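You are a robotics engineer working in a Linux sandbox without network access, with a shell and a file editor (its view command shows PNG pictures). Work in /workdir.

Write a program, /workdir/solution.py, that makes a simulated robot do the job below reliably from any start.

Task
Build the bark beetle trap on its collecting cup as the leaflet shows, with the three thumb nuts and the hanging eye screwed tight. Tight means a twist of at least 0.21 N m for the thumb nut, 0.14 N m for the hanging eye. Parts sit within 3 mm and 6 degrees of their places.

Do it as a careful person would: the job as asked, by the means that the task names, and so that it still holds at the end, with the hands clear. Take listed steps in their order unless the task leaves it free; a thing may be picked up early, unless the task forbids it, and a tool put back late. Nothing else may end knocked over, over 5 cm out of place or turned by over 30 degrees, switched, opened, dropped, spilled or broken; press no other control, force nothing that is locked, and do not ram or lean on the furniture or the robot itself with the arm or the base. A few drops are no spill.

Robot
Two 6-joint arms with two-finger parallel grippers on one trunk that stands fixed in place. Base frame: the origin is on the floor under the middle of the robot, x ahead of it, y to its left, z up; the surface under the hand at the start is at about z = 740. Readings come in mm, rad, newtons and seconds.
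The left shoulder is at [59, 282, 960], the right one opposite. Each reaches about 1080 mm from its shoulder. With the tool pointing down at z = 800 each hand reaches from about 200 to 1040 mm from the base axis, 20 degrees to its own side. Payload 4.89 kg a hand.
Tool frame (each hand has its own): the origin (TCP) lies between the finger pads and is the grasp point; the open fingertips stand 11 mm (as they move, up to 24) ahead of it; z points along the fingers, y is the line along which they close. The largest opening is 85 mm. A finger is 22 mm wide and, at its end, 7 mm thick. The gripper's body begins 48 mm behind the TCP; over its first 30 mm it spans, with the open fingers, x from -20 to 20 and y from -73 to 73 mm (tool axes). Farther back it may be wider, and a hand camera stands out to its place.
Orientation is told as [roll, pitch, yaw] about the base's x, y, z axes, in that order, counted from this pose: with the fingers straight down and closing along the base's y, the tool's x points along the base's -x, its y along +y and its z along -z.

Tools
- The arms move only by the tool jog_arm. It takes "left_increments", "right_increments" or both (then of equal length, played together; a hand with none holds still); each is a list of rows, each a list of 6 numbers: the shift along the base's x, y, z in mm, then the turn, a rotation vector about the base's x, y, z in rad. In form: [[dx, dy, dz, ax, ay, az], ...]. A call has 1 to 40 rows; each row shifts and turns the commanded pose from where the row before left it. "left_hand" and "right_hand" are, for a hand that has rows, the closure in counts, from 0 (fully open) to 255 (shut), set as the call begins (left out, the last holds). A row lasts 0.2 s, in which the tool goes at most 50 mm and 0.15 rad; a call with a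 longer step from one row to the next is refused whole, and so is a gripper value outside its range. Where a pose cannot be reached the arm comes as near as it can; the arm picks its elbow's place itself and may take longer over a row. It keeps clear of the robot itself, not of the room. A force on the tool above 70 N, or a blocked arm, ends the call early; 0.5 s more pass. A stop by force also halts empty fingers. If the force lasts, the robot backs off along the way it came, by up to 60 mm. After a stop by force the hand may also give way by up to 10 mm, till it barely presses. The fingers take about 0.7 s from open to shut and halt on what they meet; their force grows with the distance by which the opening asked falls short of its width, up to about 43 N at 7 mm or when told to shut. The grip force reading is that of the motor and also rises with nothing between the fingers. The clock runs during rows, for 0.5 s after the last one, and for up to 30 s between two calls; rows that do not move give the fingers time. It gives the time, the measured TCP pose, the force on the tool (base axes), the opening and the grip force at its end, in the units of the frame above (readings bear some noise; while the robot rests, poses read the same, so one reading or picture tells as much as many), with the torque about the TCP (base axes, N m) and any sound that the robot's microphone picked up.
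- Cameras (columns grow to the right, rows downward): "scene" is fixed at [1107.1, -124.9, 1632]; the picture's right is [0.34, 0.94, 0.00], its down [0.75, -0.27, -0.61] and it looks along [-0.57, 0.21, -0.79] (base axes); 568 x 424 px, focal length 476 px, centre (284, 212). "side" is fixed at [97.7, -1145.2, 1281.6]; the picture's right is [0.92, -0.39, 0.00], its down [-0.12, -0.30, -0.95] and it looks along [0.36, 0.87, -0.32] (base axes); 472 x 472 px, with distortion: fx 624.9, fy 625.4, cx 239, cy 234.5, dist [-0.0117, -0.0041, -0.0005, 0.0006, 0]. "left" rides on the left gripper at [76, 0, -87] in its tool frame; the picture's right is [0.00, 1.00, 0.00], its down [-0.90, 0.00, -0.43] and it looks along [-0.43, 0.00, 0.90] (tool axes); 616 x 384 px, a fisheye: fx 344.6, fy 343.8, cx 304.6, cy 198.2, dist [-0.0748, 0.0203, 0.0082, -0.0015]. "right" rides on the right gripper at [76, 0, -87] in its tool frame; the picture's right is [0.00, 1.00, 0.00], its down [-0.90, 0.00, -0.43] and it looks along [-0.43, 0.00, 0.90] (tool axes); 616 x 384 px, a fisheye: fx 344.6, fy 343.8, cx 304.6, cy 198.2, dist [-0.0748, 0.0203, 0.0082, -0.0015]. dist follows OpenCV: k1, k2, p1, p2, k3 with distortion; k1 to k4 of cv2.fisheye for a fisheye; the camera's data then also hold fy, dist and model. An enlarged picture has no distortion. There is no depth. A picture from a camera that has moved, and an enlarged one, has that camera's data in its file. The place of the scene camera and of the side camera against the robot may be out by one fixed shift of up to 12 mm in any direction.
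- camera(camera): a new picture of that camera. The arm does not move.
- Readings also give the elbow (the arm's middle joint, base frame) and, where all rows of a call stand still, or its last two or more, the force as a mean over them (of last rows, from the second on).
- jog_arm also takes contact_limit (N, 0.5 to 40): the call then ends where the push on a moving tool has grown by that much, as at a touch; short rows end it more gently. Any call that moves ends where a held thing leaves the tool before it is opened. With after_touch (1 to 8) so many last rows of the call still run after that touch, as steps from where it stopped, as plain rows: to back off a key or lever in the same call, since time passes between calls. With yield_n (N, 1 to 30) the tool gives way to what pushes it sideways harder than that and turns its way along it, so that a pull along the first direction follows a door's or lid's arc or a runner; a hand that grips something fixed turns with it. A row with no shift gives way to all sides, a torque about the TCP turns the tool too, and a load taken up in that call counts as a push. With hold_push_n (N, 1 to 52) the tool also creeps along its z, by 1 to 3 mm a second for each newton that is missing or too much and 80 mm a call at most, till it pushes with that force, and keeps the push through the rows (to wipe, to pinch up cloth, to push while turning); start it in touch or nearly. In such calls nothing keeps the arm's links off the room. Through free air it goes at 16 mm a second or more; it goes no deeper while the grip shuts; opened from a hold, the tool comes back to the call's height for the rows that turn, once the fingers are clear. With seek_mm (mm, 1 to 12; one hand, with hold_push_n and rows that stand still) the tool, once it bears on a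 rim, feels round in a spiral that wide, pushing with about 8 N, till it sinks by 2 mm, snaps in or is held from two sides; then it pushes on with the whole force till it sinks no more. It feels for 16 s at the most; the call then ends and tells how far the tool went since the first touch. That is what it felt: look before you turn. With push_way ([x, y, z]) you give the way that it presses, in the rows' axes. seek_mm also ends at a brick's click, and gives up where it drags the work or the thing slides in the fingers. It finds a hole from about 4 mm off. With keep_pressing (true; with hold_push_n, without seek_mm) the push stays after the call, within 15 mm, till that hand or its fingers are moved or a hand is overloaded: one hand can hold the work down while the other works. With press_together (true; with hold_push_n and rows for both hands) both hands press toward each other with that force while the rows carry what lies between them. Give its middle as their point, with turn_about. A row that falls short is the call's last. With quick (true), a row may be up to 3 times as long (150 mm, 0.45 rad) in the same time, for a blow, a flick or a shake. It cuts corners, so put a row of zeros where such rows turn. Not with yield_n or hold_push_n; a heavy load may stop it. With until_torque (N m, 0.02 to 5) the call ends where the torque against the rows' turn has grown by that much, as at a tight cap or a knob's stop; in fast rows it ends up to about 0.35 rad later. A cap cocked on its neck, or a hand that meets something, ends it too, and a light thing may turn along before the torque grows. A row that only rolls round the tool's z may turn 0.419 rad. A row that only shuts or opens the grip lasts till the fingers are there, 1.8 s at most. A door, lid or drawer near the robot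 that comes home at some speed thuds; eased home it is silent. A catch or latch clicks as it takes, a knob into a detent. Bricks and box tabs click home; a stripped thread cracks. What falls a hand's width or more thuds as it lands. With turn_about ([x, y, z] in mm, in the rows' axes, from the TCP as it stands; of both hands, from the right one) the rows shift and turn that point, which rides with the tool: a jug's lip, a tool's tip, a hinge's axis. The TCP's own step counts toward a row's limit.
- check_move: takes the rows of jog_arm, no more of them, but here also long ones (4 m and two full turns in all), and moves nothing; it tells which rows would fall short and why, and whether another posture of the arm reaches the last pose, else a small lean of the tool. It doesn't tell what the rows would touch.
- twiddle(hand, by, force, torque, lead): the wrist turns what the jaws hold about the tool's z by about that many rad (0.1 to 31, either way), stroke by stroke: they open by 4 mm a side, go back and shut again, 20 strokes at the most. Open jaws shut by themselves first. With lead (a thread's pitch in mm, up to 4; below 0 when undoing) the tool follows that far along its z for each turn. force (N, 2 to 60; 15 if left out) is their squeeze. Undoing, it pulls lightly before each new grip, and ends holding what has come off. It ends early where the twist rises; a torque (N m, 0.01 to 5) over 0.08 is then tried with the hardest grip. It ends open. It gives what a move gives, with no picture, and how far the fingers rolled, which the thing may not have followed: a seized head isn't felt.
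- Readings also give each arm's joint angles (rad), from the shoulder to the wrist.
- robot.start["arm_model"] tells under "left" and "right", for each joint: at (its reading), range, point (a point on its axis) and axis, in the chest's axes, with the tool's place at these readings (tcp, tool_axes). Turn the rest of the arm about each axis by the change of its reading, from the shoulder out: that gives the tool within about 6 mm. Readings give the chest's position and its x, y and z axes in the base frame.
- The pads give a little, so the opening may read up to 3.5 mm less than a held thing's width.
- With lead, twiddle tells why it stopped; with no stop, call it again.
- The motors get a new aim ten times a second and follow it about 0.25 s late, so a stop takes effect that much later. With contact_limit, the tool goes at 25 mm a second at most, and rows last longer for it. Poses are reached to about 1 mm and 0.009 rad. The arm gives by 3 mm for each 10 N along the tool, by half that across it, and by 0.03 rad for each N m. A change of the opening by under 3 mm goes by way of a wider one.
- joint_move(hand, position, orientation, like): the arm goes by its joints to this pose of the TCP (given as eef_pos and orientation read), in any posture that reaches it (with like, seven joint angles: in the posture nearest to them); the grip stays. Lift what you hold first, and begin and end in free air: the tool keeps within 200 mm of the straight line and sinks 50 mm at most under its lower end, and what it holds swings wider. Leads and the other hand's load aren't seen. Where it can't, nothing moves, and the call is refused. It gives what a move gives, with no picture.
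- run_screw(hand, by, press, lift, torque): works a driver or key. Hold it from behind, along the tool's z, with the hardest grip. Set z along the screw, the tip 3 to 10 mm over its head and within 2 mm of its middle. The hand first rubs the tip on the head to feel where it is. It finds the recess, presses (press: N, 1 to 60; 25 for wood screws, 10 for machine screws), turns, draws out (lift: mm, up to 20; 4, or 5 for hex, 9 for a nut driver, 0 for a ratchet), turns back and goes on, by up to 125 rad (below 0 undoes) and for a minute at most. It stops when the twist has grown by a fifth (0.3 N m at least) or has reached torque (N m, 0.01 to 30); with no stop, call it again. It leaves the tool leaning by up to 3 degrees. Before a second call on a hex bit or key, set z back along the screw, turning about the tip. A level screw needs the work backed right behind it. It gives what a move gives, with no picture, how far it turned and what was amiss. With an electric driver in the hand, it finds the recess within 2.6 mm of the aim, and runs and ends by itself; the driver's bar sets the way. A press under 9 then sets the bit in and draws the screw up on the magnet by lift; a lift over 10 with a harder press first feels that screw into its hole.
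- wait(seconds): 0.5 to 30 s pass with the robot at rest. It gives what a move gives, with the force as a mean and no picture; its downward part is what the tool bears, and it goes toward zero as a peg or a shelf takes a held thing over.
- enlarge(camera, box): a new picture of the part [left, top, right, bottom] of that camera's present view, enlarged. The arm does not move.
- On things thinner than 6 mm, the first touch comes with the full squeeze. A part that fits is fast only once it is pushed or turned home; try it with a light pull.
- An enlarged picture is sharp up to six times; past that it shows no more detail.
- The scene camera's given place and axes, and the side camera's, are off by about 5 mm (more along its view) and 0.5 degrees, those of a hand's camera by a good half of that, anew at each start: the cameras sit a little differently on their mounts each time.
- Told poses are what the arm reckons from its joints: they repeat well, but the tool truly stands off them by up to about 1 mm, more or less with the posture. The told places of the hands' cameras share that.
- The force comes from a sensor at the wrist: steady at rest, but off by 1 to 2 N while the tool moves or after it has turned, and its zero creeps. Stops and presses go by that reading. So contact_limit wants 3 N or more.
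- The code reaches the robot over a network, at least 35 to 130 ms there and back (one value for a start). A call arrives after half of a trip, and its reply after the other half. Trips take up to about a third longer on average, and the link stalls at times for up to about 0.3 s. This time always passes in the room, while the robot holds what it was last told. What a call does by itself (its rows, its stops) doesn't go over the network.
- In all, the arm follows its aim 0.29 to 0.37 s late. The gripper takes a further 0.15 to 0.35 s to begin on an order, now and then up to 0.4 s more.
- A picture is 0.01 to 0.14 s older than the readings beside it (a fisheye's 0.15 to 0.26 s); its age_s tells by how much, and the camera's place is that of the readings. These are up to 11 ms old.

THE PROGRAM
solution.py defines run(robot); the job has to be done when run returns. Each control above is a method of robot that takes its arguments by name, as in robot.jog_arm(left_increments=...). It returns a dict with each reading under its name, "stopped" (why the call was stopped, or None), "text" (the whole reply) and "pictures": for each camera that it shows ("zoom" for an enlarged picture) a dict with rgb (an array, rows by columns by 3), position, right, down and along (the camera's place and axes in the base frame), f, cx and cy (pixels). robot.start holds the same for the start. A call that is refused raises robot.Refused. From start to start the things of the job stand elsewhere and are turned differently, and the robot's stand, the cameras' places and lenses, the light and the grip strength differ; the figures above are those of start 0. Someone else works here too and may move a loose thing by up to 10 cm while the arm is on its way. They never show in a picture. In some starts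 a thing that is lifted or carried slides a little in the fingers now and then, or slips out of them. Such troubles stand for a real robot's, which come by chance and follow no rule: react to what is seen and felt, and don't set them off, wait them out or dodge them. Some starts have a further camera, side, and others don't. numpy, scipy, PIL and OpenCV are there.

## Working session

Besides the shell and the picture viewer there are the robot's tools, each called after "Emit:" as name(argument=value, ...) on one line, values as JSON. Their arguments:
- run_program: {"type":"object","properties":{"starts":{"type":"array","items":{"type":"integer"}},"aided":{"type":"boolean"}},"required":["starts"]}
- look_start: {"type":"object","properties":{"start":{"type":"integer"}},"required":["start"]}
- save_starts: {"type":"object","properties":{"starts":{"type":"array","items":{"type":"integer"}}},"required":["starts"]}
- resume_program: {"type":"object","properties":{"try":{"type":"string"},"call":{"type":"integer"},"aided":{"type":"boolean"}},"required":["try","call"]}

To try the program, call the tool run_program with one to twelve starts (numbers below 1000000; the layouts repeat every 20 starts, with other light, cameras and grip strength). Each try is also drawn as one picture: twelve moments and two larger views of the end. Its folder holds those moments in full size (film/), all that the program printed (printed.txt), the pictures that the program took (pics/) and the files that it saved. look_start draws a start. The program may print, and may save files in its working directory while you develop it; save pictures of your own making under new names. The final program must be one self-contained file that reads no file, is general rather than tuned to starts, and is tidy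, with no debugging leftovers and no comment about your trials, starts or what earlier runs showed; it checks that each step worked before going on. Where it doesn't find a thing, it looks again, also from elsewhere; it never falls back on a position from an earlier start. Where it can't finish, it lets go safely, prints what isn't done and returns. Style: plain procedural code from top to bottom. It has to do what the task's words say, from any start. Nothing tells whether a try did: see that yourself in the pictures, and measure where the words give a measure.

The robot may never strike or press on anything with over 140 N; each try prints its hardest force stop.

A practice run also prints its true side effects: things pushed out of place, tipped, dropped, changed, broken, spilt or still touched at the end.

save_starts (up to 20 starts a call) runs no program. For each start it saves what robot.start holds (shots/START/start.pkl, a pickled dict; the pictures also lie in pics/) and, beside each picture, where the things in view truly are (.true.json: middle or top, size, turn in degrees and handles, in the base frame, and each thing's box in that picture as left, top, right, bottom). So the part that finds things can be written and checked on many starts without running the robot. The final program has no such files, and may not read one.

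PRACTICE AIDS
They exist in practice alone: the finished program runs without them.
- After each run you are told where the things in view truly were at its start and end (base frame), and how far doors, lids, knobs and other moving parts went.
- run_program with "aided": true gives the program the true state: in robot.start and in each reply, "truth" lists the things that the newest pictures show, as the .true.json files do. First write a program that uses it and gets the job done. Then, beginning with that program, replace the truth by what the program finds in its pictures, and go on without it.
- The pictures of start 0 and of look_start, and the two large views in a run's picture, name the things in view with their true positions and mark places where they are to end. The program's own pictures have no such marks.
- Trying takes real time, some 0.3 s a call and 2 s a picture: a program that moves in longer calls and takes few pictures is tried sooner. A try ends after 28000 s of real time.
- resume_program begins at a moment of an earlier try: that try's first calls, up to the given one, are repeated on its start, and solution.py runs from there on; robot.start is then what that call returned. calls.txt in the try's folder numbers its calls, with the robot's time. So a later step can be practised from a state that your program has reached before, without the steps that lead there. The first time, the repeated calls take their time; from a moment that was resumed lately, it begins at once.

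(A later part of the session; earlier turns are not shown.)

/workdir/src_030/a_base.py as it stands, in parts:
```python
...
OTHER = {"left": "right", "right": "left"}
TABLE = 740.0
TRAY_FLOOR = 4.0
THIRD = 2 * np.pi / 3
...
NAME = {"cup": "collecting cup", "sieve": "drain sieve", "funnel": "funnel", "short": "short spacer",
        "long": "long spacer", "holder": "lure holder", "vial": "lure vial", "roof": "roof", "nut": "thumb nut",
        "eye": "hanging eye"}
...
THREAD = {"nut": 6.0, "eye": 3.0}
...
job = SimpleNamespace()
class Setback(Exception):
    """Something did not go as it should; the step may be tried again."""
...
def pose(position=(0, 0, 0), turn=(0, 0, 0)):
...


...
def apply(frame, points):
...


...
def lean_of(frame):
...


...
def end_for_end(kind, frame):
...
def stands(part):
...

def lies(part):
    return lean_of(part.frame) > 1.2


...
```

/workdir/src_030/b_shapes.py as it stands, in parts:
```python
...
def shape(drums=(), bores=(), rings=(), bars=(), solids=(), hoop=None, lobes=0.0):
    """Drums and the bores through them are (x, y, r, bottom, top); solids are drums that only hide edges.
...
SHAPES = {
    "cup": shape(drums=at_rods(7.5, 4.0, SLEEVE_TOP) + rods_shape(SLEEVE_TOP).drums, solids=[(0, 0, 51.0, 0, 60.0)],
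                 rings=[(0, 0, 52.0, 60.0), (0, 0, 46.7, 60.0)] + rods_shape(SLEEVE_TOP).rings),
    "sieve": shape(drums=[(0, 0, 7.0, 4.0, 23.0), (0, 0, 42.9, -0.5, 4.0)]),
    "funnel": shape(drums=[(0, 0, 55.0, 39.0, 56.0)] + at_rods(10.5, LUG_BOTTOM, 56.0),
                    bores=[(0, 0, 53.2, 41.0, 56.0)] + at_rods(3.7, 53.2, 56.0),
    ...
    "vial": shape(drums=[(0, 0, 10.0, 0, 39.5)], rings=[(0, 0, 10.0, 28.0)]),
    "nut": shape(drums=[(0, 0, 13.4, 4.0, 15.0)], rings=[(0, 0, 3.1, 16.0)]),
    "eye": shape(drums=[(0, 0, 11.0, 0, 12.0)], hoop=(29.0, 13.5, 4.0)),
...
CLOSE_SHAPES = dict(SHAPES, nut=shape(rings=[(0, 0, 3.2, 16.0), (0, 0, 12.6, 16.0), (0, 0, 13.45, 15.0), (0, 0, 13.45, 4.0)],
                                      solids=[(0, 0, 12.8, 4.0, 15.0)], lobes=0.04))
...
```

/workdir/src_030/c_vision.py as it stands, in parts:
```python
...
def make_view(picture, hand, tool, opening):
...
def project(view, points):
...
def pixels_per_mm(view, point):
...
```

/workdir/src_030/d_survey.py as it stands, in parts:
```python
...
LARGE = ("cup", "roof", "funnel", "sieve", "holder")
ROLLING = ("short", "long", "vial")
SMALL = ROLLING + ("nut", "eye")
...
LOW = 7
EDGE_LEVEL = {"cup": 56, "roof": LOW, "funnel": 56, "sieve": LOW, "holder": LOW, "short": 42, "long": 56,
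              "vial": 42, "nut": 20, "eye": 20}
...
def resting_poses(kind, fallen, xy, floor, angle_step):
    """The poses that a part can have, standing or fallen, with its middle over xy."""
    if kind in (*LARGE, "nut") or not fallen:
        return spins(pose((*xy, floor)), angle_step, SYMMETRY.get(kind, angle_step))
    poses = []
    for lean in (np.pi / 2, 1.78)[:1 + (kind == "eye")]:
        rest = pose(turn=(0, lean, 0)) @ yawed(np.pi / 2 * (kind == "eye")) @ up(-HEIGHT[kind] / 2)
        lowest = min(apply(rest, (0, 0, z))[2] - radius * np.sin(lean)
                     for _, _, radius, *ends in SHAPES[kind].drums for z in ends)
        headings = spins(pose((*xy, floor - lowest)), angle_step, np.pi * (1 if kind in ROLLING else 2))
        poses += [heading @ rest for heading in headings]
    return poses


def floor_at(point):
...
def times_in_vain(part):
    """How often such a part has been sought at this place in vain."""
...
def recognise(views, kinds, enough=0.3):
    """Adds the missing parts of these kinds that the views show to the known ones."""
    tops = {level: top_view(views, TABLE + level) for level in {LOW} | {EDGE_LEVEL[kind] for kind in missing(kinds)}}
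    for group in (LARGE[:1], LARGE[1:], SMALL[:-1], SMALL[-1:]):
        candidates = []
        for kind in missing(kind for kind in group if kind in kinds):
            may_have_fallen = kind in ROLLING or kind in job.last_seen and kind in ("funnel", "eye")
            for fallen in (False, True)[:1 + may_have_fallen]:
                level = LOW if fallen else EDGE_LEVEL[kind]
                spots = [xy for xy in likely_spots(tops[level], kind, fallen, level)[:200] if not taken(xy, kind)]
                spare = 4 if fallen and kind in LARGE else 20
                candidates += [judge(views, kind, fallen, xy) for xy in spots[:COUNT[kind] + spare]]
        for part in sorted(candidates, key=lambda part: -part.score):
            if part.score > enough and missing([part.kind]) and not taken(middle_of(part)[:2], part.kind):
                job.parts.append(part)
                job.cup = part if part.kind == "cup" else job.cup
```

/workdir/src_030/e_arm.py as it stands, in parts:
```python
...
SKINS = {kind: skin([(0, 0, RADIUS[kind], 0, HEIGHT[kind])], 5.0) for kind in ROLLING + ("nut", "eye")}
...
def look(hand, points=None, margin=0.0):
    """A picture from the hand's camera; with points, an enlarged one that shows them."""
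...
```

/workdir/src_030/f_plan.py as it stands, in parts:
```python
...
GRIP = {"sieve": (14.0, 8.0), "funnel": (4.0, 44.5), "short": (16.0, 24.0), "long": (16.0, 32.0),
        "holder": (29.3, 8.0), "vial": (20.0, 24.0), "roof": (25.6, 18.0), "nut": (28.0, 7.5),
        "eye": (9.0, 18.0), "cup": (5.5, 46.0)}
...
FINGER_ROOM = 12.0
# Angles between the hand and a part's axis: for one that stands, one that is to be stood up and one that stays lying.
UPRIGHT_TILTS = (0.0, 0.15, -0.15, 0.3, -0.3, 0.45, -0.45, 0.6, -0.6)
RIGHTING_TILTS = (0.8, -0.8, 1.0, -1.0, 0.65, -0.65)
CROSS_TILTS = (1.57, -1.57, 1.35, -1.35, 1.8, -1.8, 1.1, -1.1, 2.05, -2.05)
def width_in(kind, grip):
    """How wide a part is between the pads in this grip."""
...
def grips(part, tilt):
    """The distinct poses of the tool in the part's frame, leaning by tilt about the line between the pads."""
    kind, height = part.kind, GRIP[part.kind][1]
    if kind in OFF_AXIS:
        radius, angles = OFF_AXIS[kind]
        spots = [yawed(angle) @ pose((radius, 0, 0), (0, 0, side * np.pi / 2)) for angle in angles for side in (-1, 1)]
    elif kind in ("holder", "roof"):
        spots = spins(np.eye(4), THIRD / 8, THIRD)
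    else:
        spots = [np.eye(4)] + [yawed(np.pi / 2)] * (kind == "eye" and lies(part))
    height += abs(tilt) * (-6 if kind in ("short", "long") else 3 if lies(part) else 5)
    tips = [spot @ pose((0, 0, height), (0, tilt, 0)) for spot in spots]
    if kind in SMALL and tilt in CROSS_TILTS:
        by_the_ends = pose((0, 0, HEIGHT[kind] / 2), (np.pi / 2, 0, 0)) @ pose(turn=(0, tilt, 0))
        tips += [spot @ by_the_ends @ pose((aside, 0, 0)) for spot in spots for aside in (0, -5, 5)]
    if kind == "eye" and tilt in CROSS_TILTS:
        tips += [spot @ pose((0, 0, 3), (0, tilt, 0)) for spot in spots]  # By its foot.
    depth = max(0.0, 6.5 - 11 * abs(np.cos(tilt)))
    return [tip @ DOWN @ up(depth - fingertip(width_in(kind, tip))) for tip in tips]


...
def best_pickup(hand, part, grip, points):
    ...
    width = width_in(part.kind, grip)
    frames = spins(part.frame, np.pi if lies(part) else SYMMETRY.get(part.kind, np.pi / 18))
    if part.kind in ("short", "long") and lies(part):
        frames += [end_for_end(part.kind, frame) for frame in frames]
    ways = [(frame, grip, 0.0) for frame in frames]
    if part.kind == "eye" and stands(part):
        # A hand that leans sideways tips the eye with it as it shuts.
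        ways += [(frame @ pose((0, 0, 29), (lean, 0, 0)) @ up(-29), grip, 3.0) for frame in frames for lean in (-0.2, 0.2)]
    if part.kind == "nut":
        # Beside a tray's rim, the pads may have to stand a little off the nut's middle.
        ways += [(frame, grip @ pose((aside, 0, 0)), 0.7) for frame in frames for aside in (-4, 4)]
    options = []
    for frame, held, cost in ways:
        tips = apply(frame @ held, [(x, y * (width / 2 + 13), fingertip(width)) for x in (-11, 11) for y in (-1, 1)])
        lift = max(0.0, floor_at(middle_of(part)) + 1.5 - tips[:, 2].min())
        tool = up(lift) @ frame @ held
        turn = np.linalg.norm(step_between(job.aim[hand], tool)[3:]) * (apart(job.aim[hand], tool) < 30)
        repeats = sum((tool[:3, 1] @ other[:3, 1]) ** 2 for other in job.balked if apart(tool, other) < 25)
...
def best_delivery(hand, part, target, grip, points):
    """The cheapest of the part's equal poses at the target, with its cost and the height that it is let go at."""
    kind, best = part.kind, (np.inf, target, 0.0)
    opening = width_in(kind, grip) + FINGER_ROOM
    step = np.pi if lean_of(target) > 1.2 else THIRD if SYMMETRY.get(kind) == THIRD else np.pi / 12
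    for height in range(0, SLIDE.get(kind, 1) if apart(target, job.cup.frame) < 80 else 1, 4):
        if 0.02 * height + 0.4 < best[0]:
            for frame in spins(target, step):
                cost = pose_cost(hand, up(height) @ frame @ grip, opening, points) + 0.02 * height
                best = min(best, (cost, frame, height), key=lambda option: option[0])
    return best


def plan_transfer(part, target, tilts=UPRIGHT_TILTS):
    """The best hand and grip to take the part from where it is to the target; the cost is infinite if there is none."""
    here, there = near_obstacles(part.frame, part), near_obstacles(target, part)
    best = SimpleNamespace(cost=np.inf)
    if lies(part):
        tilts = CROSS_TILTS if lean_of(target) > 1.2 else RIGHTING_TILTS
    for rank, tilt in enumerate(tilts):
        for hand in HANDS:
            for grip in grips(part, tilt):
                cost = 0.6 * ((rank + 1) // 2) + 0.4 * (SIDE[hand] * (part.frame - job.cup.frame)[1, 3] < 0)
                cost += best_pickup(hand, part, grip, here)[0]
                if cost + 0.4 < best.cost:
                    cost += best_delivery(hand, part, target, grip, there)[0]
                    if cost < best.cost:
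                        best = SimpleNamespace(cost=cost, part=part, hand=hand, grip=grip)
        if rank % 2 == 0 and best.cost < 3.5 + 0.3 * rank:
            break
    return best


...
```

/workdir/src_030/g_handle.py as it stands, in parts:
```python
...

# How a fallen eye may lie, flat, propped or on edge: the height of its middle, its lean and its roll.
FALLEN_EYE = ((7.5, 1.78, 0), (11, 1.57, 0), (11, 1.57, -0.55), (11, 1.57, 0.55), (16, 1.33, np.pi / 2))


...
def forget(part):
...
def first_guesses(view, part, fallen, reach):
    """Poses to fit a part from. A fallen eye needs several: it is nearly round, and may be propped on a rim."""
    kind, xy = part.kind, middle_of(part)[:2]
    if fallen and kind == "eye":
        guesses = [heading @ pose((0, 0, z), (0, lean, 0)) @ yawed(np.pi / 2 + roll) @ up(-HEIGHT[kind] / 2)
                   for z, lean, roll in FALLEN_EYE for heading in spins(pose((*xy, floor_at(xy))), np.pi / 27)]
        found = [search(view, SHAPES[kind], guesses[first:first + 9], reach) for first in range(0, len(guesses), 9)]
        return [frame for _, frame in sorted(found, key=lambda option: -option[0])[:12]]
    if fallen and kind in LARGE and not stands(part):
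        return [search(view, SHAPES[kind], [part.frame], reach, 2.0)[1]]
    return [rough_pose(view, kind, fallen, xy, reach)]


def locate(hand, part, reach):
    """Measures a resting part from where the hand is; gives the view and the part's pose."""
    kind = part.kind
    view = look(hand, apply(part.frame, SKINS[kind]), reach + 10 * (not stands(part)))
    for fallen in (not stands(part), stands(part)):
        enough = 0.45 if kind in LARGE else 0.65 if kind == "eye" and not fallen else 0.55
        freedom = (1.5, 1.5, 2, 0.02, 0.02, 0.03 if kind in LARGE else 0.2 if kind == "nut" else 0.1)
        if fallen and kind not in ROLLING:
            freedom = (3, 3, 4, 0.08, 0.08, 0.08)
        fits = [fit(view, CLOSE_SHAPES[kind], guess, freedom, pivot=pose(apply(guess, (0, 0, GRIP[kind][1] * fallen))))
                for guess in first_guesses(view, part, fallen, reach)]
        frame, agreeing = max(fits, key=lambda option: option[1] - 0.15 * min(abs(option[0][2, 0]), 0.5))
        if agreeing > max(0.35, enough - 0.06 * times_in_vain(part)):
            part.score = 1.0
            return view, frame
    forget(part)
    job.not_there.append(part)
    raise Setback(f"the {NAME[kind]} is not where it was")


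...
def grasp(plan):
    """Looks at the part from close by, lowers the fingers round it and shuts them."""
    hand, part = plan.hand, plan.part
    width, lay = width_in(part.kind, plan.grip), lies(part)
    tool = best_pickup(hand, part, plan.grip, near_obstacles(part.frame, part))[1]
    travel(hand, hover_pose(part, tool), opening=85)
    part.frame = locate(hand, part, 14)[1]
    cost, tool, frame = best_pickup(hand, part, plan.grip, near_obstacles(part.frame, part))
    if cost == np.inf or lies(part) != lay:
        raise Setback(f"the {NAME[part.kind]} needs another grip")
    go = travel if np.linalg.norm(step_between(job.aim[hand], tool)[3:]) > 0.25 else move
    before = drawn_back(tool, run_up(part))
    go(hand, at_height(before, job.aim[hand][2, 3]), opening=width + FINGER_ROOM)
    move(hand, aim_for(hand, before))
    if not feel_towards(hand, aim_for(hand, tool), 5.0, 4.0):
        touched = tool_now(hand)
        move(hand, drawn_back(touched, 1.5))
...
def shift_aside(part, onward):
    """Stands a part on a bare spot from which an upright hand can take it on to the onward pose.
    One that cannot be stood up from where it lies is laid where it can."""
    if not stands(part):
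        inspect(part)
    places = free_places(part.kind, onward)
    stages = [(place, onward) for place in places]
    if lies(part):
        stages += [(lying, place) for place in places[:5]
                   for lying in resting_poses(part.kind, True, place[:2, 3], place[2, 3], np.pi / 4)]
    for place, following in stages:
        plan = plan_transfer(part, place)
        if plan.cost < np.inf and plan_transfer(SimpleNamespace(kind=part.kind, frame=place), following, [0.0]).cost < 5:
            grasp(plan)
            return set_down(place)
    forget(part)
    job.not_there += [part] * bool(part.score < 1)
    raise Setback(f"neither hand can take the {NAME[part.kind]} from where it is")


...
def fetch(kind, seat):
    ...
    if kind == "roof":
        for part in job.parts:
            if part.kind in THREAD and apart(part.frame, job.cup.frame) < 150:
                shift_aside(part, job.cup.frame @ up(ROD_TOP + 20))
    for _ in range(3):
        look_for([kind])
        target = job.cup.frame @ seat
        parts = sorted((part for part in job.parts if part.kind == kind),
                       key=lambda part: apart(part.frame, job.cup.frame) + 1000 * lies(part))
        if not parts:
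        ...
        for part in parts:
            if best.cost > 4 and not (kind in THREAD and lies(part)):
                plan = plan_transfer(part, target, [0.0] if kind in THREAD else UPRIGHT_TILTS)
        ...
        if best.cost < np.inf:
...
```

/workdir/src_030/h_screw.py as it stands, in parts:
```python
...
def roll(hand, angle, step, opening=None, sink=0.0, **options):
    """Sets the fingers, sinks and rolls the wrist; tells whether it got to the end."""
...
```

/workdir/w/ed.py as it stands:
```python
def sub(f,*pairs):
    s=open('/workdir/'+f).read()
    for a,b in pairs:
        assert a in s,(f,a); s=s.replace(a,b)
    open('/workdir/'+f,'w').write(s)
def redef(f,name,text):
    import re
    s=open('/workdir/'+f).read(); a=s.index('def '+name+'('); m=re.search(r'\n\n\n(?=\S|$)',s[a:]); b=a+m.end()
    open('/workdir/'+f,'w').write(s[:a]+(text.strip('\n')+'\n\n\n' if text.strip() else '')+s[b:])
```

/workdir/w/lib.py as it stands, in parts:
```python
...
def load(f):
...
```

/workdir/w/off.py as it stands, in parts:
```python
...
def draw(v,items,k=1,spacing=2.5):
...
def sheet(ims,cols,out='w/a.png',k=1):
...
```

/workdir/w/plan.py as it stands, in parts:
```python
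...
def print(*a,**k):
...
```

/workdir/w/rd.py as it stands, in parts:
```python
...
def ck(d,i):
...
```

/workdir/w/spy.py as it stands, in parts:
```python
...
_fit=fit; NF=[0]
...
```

View /workdir/w/a.png

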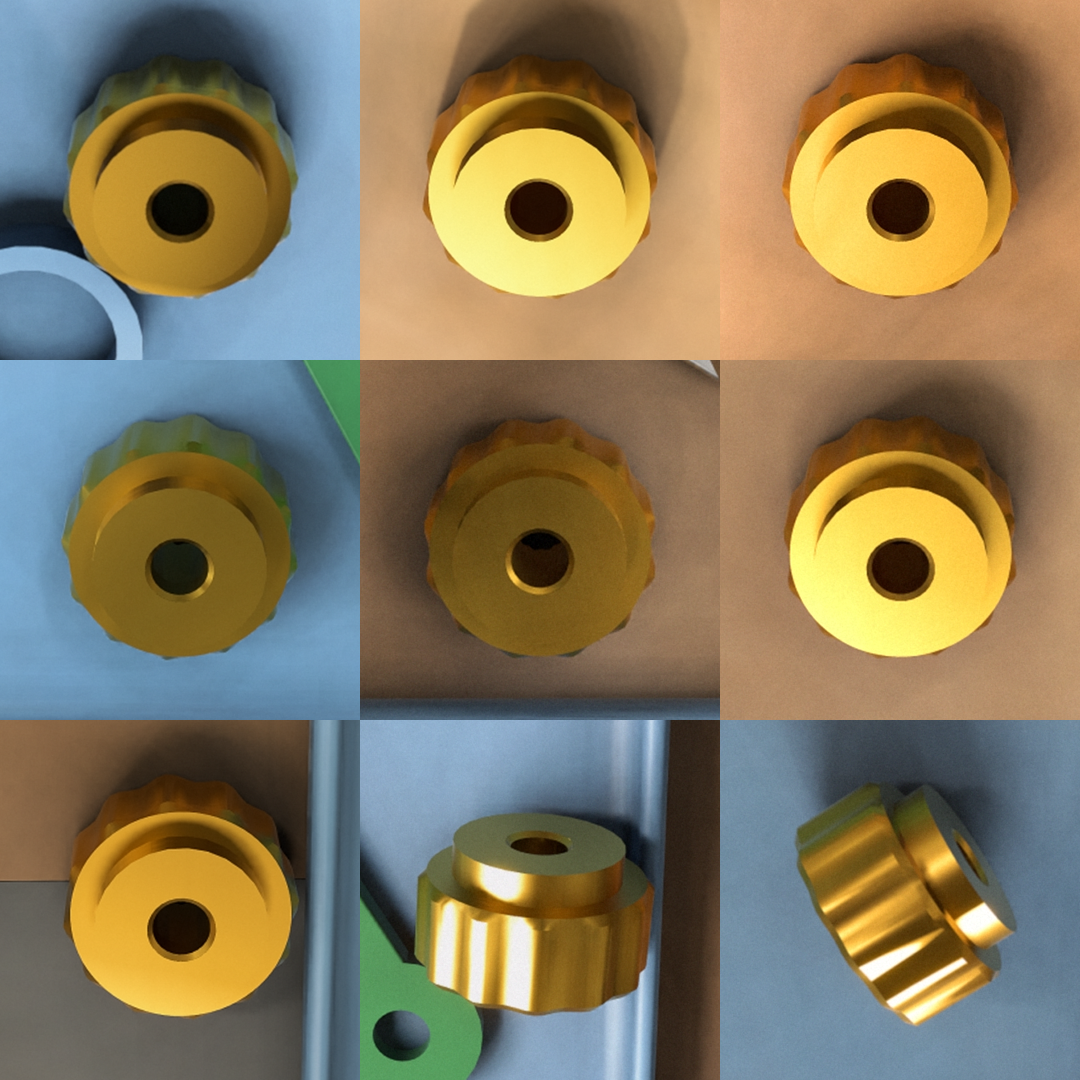

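```bash
cd /workdir && cat > w/e1.py <<'EOF'
exec(open('/workdir/w/ed.py').read())
sub('src/a_base.py',('''def lies(part):
    return lean_of(part.frame) > 1.2
''','''def stance(frame):
    """UPRIGHT (more or less), LYING or UPTURNED."""
    return int(lean_of(frame) / 1.2)


def lies(part):
    return stance(part.frame) == LYING
'''),('''TABLE = 740.0
''','''UPRIGHT, LYING, UPTURNED = range(3)
TABLE = 740.0
'''))
sub('src/b_shapes.py',('''shape(drums=[(0, 0, 13.4, 4.0, 15.0)], rings=[(0, 0, 3.1, 16.0)]),''','''shape(drums=[(0, 0, 13.4, 4.0, 15.0), (0, 0, 10.0, 0, 4.0)], rings=[(0, 0, 3.1, 16.0), (0, 0, 3.4, 0)]),'''))
sub('src/d_survey.py',('''if kind in (*LARGE, "nut") or not fallen:''','''if kind in LARGE or not fallen:'''),
('''kind in ("funnel", "eye")
''','''kind in ("funnel", "nut", "eye")
'''),('''level = LOW if fallen else EDGE_LEVEL[kind]''','''level = LOW if fallen and kind != "nut" else EDGE_LEVEL[kind]'''))
sub('src/f_plan.py',('''    if kind in SMALL and tilt in CROSS_TILTS:
''','''    if stance(part.frame) == UPTURNED:
        tips = [end_for_end(kind, np.eye(4)) @ pose((0, 0, 6), (0, tilt, 0)) @ pose((-7 * tilt, 0, 0))]
    if kind in SMALL and tilt in CROSS_TILTS:
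'''),('''step = np.pi if lean_of(target) > 1.2 else''','''step = np.pi if stance(target) == LYING else'''),
('''    if lies(part):
        tilts = CROSS_TILTS if lean_of(target) > 1.2 else RIGHTING_TILTS
''','''    if stance(part.frame) != stance(target):
        tilts = RIGHTING_TILTS
    elif lies(part):
        tilts = CROSS_TILTS
'''),('''    if part.kind == "nut":
        # Beside''','''    if part.kind == "nut" and abs(grip[2, 2]) > 0.9:
        # Beside'''),
('''# Angles between the hand and a part's axis: for one that stands, one that is to be stood up and one that stays lying.''',
 '''# Angles between the hand and a part's axis: for one that stands, one that gets a quarter turn and one that stays lying.'''))
sub('src/g_handle.py',('''# How a fallen eye may lie, flat, propped or on edge: the height of its middle, its lean and its roll.
FALLEN_EYE = ((7.5, 1.78, 0), (11, 1.57, 0), (11, 1.57, -0.55), (11, 1.57, 0.55), (16, 1.33, np.pi / 2))
''','''# How a fallen eye or nut may lie, flat, propped or on edge: the height of its middle, its lean and its roll.
FALLEN = {"eye": ((7.5, 1.78, 0), (11, 1.57, 0), (11, 1.57, -0.55), (11, 1.57, 0.55), (16, 1.33, np.pi / 2)),
          "nut": ((8, 0, 0), (8, np.pi, 0), (13.5, np.pi / 2, np.pi / 2))}
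'''),('''"""Poses to fit a part from. A fallen eye needs several: it is nearly round, and may be propped on a rim."""''',
'''"""Poses to fit a part from. A fallen eye or nut needs several: it looks much alike however it lies."""'''),
('''    if fallen and kind == "eye":
        guesses''','''    if fallen and kind in FALLEN:
        guesses'''),('in FALLEN_EYE for','in FALLEN[kind] for'),
('''enough = 0.45 if kind in LARGE else 0.65 if kind == "eye" and not fallen else 0.55''',
 '''enough = 0.45 if kind in LARGE else 0.55 if fallen or kind in ROLLING else 0.65 if kind == "eye" else 0.78'''),
('''width, lay = width_in(part.kind, plan.grip), lies(part)''','''width, planned = width_in(part.kind, plan.grip), stance(part.frame)'''),
('''or lies(part) != lay:''','''or stance(part.frame) != planned:'''),
('''+ 1000 * lies(part))''','''+ 1000 * stance(part.frame))'''),
('''and not (kind in THREAD and lies(part)):''','''and (kind not in THREAD or stance(part.frame) == UPRIGHT):'''),
('''    stages = [(place, onward) for place in places]
    if lies(part):
        stages += [(lying, place) for place in places[:5]
                   for lying in resting_poses(part.kind, True, place[:2, 3], place[2, 3], np.pi / 4)]
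''','''    stages = [(place, onward) for place in places if stance(part.frame) != UPTURNED]
    if stance(part.frame) != UPRIGHT:
        stages += [(lying, place) for place in places[:5]
                   for lying in resting_poses(part.kind, True, place[:2, 3], place[2, 3], np.pi / 4)]
    if stance(part.frame) == UPTURNED:
        stages += [(end_for_end(part.kind, place), lying) for lying, place in stages]
'''),
('''        if fallen and kind not in ROLLING:
            freedom = (3, 3, 4, 0.08, 0.08, 0.08)
        fits = [fit(view, CLOSE_SHAPES[kind], guess,''','''        if fallen and kind not in ROLLING:
            freedom = (3, 3, 4, 0.08, 0.08, 0.08)
        form = SHAPES[kind] if fallen else CLOSE_SHAPES[kind]
        fits = [fit(view, form, guess,'''))
EOF
python3 w/e1.py && cat > w/t.py <<'EOF'
exec(open('/workdir/w/rd.py').read())
fs='023_start62/fit387_090 023_start70/fit181_041 023_start74/fit342_077 025_start100/fit350_066 025_start103/fit514_077 025_start103/fit529_080 025_start107/fit539_072 023_start69/fit305_085 023_start78/fit327_089'.split()
fs=['runs/'+f+'_locate.pkl' for f in fs]
import random
allf=sorted(glob.glob('runs/02[356]_*/fit*locate.pkl')+glob.glob('runs/030_*/fit*locate.pkl')); N=[]
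for f in allf:
    A=pickle.load(open(f,'rb'))
    if A[1].lobes and A[3][0]==1.5: N.append((A[-1][1],f))
N.sort(); print(len(N),[round(a,2) for a,f in N[:50]]); pickle.dump((fs,N),open('w/nuts.pkl','wb'))
EOF
python3 w/t.py; cat > w/t4.py <<'EOF'
exec(open('/workdir/w/rd.py').read())
fs,N=pickle.load(open('w/nuts.pkl','rb'))
fs=fs+[f for a,f in N if a<.86 and f not in fs][:24]+[f for a,f in N[40::25]]
ims=[]; _fit=fit; L=[]
def fit(*a,**k):
    r=_fit(*a,**k); L.append(r); return r
for f in fs:
    d=f.split('/')[1]; ck(d,sorted(glob.glob(f'runs/{d}/ckr*'))[1][-8:-4])
    a,form,frame,freedom,screens,pivot,job.mount,r=pickle.load(open(f,'rb')); v=make_view(*a); look=lambda *a:v; job.not_there=[]
    p=SimpleNamespace(kind='nut',frame=end_for_end('nut',frame),score=.5); L.clear(); t0=time.time()
    try: locate('right',p,14); ok=1
    except Setback: ok=0
    best=[max([a for fr,a in L if stance(fr)==s],default=0) for s in range(3)]
    fr=max(L,key=lambda o:o[1]-.15*min(abs(o[0][2,0]),.5))[0]
    print(f[5:-15],'std %.2f'%r[1],np.array(best),ok,'lean %.2f z %.1f'%(lean_of(fr),apply(fr,(0,0,8))[2]-floor_at(fr[:3,3])),'%.1fs'%(time.time()-t0))
    c=project(v,apply(fr,(0,0,8)))[0]; s=pixels_per_mm(v,fr[:3,3])
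    k=4.5/s; M=np.array([[k,0,100-k*c[0]],[0,k,100-k*c[1]]]); ims.append(cv2.warpAffine(draw(v,[(SHAPES['nut'],fr)],1,.3),M,(200,200),flags=cv2.INTER_AREA))
sheet(ims,7)
EOF
python3 w/t4.py
```

```text
166 [np.float64(0.09), np.float64(0.1), np.float64(0.1), np.float64(0.11), np.float64(0.13), np.float64(0.2), np.float64(0.22), np.float64(0.23), np.float64(0.33), np.float64(0.4), np.float64(0.41), np.float64(0.41), np.float64(0.44), np.float64(0.47), np.float64(0.52), np.float64(0.58), np.float64(0.58), np.float64(0.59), np.float64(0.59), np.float64(0.6), np.float64(0.61), np.float64(0.61), np.float64(0.62), np.float64(0.62), np.float64(0.62), np.float64(0.64), np.float64(0.67), np.float64(0.68), np.float64(0.69), np.float64(0.87), np.float64(0.88), np.float64(0.89), np.float64(0.9), np.float64(0.91), np.float64(0.92), np.float64(0.92), np.float64(0.92), np.float64(0.92), np.float64(0.92), np.float64(0.92), np.float64(0.93), np.float64(0.93), np.float64(0.93), np.float64(0.93), np.float64(0.93), np.float64(0.94), np.float64(0.94), np.float64(0.94), np.float64(0.94), np.float64(0.94)]
023_start62/fit387 std 0.62 [0.68 0.   0.8 ] 1 lean 3.11 z 8.0 2.1s
023_start70/fit181 std 0.61 [0.78 0.   0.71] 1 lean 0.05 z 3.8 1.6s
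023_start74/fit342 std 0.68 [0.85 0.   0.79] 1 lean 0.04 z 2.8 1.9s
025_start100/fit350 std 0.61 [0.76 0.   0.7 ] 1 lean 0.07 z 4.9 1.8s
025_start103/fit514 std 0.67 [0.8  0.   0.79] 1 lean 0.11 z 4.2 1.8s
025_start103/fit529 std 0.69 [0.82 0.   0.71] 1 lean 0.06 z 3.9 1.3s
025_start107/fit539 std 0.62 [0.8  0.   0.72] 1 lean 0.02 z -0.5 1.8s
023_start69/fit305 std 0.47 [0.54 0.78 0.  ] 1 lean 1.56 z 14.9 1.7s
023_start78/fit327 std 0.40 [0.46 0.89 0.47] 1 lean 1.56 z 13.6 1.6s
026_start126/fit595 std 0.09 [0.09 0.46 0.  ] 0 lean 1.28 z 20.6 1.6s
025_start110/fit543 std 0.10 [0.17 0.33 0.  ] 0 lean 1.41 z 13.8 1.4s
026_start126/fit542 std 0.10 [0.11 0.24 0.09] 0 lean 1.51 z 14.1 1.5s
025_start112/fit611 std 0.11 [0.23 0.27 0.19] 0 lean 0.10 z 4.2 1.7s
023_start63/fit343 std 0.13 [0.24 0.38 0.16] 0 lean 1.57 z 17.7 1.6s
025_start111/fit675 std 0.20 [0.26 0.4  0.19] 0 lean 1.48 z 10.2 1.5s
025_start111/fit625 std 0.22 [0.24 0.49 0.23] 0 lean 1.26 z 19.3 1.5s
025_start119/fit591 std 0.23 [0.18 0.35 0.26] 0 lean 1.65 z 11.8 1.8s
023_start78/fit313 std 0.33 [0.33 0.53 0.41] 0 lean 1.57 z 14.2 1.9s
025_start115/fit482 std 0.41 [0.6  0.   0.72] 1 lean 2.84 z 9.9 1.4s
025_start115/fit467 std 0.41 [0.6  0.   0.72] 1 lean 2.83 z 10.1 1.6s
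025_start115/fit497 std 0.44 [0.62 0.   0.71] 1 lean 2.84 z 9.6 2.1s
025_start106/fit487 std 0.52 [0.72 0.   0.68] 1 lean 0.05 z 4.3 1.6s
025_start106/fit466 std 0.58 [0.66 0.   0.66] 1 lean 3.13 z 6.0 2.0s
023_start64/fit481 std 0.58 [0.82 0.   0.44] 1 lean 0.14 z 7.7 1.5s
023_start64/fit466 std 0.59 [0.82 0.   0.42] 1 lean 0.14 z 7.6 1.6s
025_start106/fit458 std 0.59 [0.69 0.   0.66] 1 lean 0.10 z 6.0 1.7s
023_start64/fit436 std 0.60 [0.81 0.   0.41] 1 lean 0.15 z 7.3 1.9s
025_start100/fit313 std 0.62 [0.77 0.   0.41] 1 lean 0.14 z 8.7 1.9s
023_start64/fit451 std 0.64 [0.83 0.   0.42] 1 lean 0.14 z 7.2 1.6s
026_start123/fit400 std 0.93 [0.78 0.   0.39] 1 lean 0.04 z 6.2 2.1s
026_start123/fit466 std 0.95 [0.78 0.   0.41] 1 lean 0.03 z 8.1 2.2s
026_start125/fit473 std 0.96 [0.76 0.   0.47] 1 lean 0.03 z 8.4 2.2s
030_start147/fit502 std 0.97 [0.78 0.   0.41] 1 lean 0.04 z 7.6 1.9s
026_start139/fit462 std 0.97 [0.85 0.   0.54] 1 lean 0.01 z 4.1 2.0s
023_start74/fit319 std 0.99 [0.71 0.   0.46] 1 lean 0.22 z 6.0 2.3s
```

View /workdir/w/a.png

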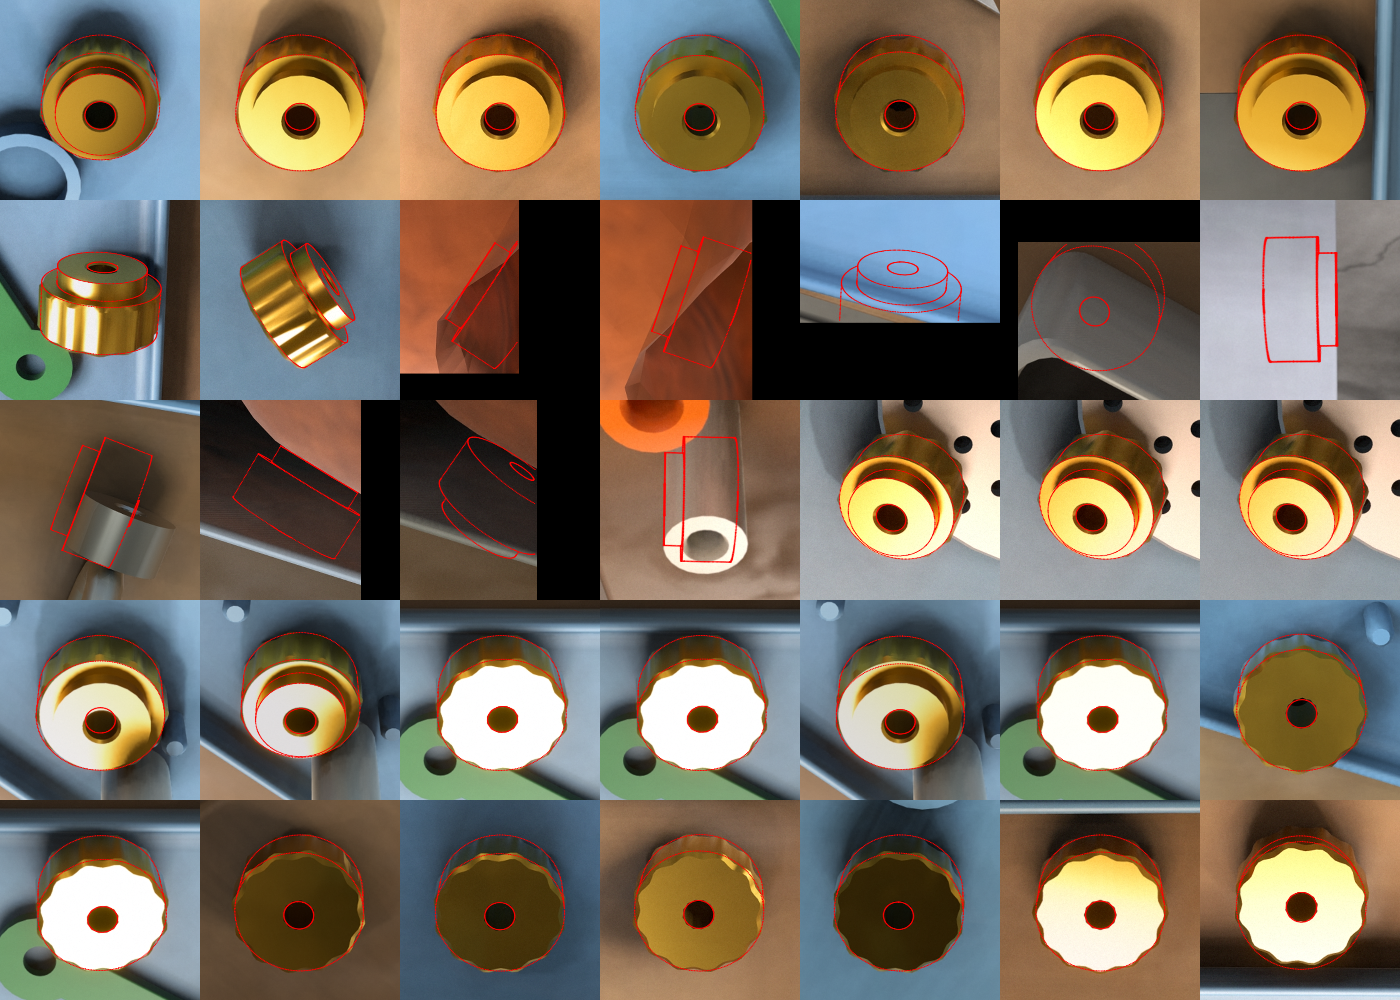

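```bash
cd /workdir && cat > w/e1.py <<'EOF'
exec(open('/workdir/w/ed.py').read())
redef('src/g_handle.py','locate','''
def fit_resting(view, kind, guess, fallen):
    """Fits a resting part; gives its pose and by how much it agrees better with the picture than it has to."""
    form, enough = SHAPES[kind], 0.45 if kind in LARGE else 0.55
    if stance(guess) == UPRIGHT:
        form, enough = CLOSE_SHAPES[kind], {"eye": 0.65, "nut": 0.78}.get(kind, enough)
    freedom = (1.5, 1.5, 2, 0.02, 0.02, 0.03 if kind in LARGE else 0.2 if kind == "nut" else 0.1)
    if fallen and kind not in ROLLING:
        freedom = (3, 3, 4, 0.08, 0.08, 0.2 if kind == "nut" else 0.08)
    frame, agreeing = fit(view, form, guess, freedom, pivot=pose(apply(guess, (0, 0, GRIP[kind][1] * fallen))))
    return frame, agreeing - enough


def locate(hand, part, reach):
    """Measures a resting part from where the hand is; gives the view and the part's pose."""
    view = look(hand, apply(part.frame, SKINS[part.kind]), reach + 10 * (not stands(part)))
    for fallen in (not stands(part), stands(part)):
        fits = [fit_resting(view, part.kind, guess, fallen) for guess in first_guesses(view, part, fallen, reach)]
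        frame, margin = max(fits, key=lambda option: option[1] - 0.15 * min(abs(option[0][2, 0]), 0.5))
        if margin + min(0.06 * times_in_vain(part), 0.1 if part.kind in LARGE else 0.2) > 0:
            part.score = 1.0
            return view, frame
    forget(part)
    job.not_there.append(part)
    raise Setback(f"the {NAME[part.kind]} is not where it was")
''')
sub('w/t4.py',('_fit=fit;','_fit=fit_resting;'),('def fit(','def fit_resting('),('default=0','default=-1'))
EOF
python3 w/e1.py; python3 w/t4.py
```

```text
023_start62/fit387 std 0.62 [-0.13 -1.    0.28] 1 lean 3.11 z 7.6 2.4s
023_start70/fit181 std 0.61 [-0.13 -1.    0.18] 1 lean 3.12 z 6.8 2.2s
023_start74/fit342 std 0.68 [-0.07 -1.    0.27] 1 lean 3.12 z 7.3 2.2s
025_start100/fit350 std 0.61 [-0.15 -1.    0.15] 1 lean 3.12 z 6.4 2.0s
025_start103/fit514 std 0.67 [-0.08 -1.    0.24] 1 lean 3.10 z 7.4 1.7s
025_start103/fit529 std 0.69 [-0.09 -1.    0.16] 1 lean 3.11 z 6.3 1.9s
025_start107/fit539 std 0.62 [-0.19 -1.    0.14] 1 lean 3.13 z 5.7 2.2s
023_start69/fit305 std 0.47 [-0.25  0.23 -1.  ] 1 lean 1.56 z 14.3 2.6s
023_start78/fit327 std 0.40 [-0.33  0.33 -0.1 ] 1 lean 1.56 z 13.6 2.8s
026_start126/fit595 std 0.09 [-0.69 -0.11 -1.  ] 0 lean 1.50 z 19.2 2.7s
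025_start110/fit543 std 0.10 [-0.65 -0.22 -1.  ] 0 lean 1.41 z 16.4 2.5s
026_start126/fit542 std 0.10 [-0.66 -0.35 -0.45] 0 lean 1.67 z 16.2 2.6s
025_start112/fit611 std 0.11 [-0.56 -0.27 -0.35] 0 lean 1.53 z 14.2 2.3s
023_start63/fit343 std 0.13 [-0.65 -0.01 -0.38] 0 lean 1.57 z 18.0 2.2s
025_start111/fit675 std 0.20 [-0.58 -0.14 -0.37] 0 lean 1.48 z 10.2 2.3s
025_start111/fit625 std 0.22 [-0.53 -0.08 -0.33] 0 lean 1.26 z 18.1 2.1s
025_start119/fit591 std 0.23 [-0.6  -0.19 -0.3 ] 0 lean 1.67 z 12.7 2.6s
023_start78/fit313 std 0.33 [-0.45 -0.02 -0.17] 0 lean 1.57 z 14.3 2.4s
025_start115/fit482 std 0.41 [-0.19 -1.    0.18] 1 lean 2.83 z 10.1 2.2s
025_start115/fit467 std 0.41 [-0.22 -1.    0.18] 1 lean 2.83 z 10.5 2.4s
025_start115/fit497 std 0.44 [-0.18 -1.    0.16] 1 lean 2.83 z 10.4 2.1s
025_start106/fit487 std 0.52 [-0.18 -1.    0.13] 1 lean 3.11 z 7.0 2.1s
025_start106/fit466 std 0.58 [-0.22 -1.    0.13] 1 lean 3.12 z 8.3 2.3s
023_start64/fit481 std 0.58 [ 0.17 -1.   -0.15] 1 lean 0.17 z 9.6 2.9s
023_start64/fit466 std 0.59 [ 0.18 -1.   -0.13] 1 lean 0.17 z 9.5 2.9s
025_start106/fit458 std 0.59 [-0.17 -1.    0.11] 1 lean 3.12 z 7.0 2.4s
023_start64/fit436 std 0.60 [ 0.17 -1.   -0.12] 1 lean 0.17 z 9.5 2.9s
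025_start100/fit313 std 0.62 [ 0.21 -1.   -0.13] 1 lean 0.20 z 8.9 2.0s
023_start64/fit451 std 0.64 [ 0.18 -1.   -0.13] 1 lean 0.17 z 9.4 4.4s
026_start123/fit400 std 0.93 [ 0.16 -1.   -0.15] 1 lean 0.01 z 6.8 2.4s
026_start123/fit466 std 0.95 [ 0.18 -1.   -0.14] 1 lean 0.01 z 6.8 1.8s
026_start125/fit473 std 0.96 [ 0.19 -1.   -0.08] 1 lean 0.01 z 7.0 1.6s
030_start147/fit502 std 0.97 [ 0.2  -1.   -0.13] 1 lean 0.02 z 6.6 1.5s
026_start139/fit462 std 0.97 [ 0.2  -1.   -0.01] 1 lean 0.01 z 6.6 1.6s
023_start74/fit319 std 0.99 [ 0.2  -1.   -0.11] 1 lean 0.01 z 7.1 2.4s
```

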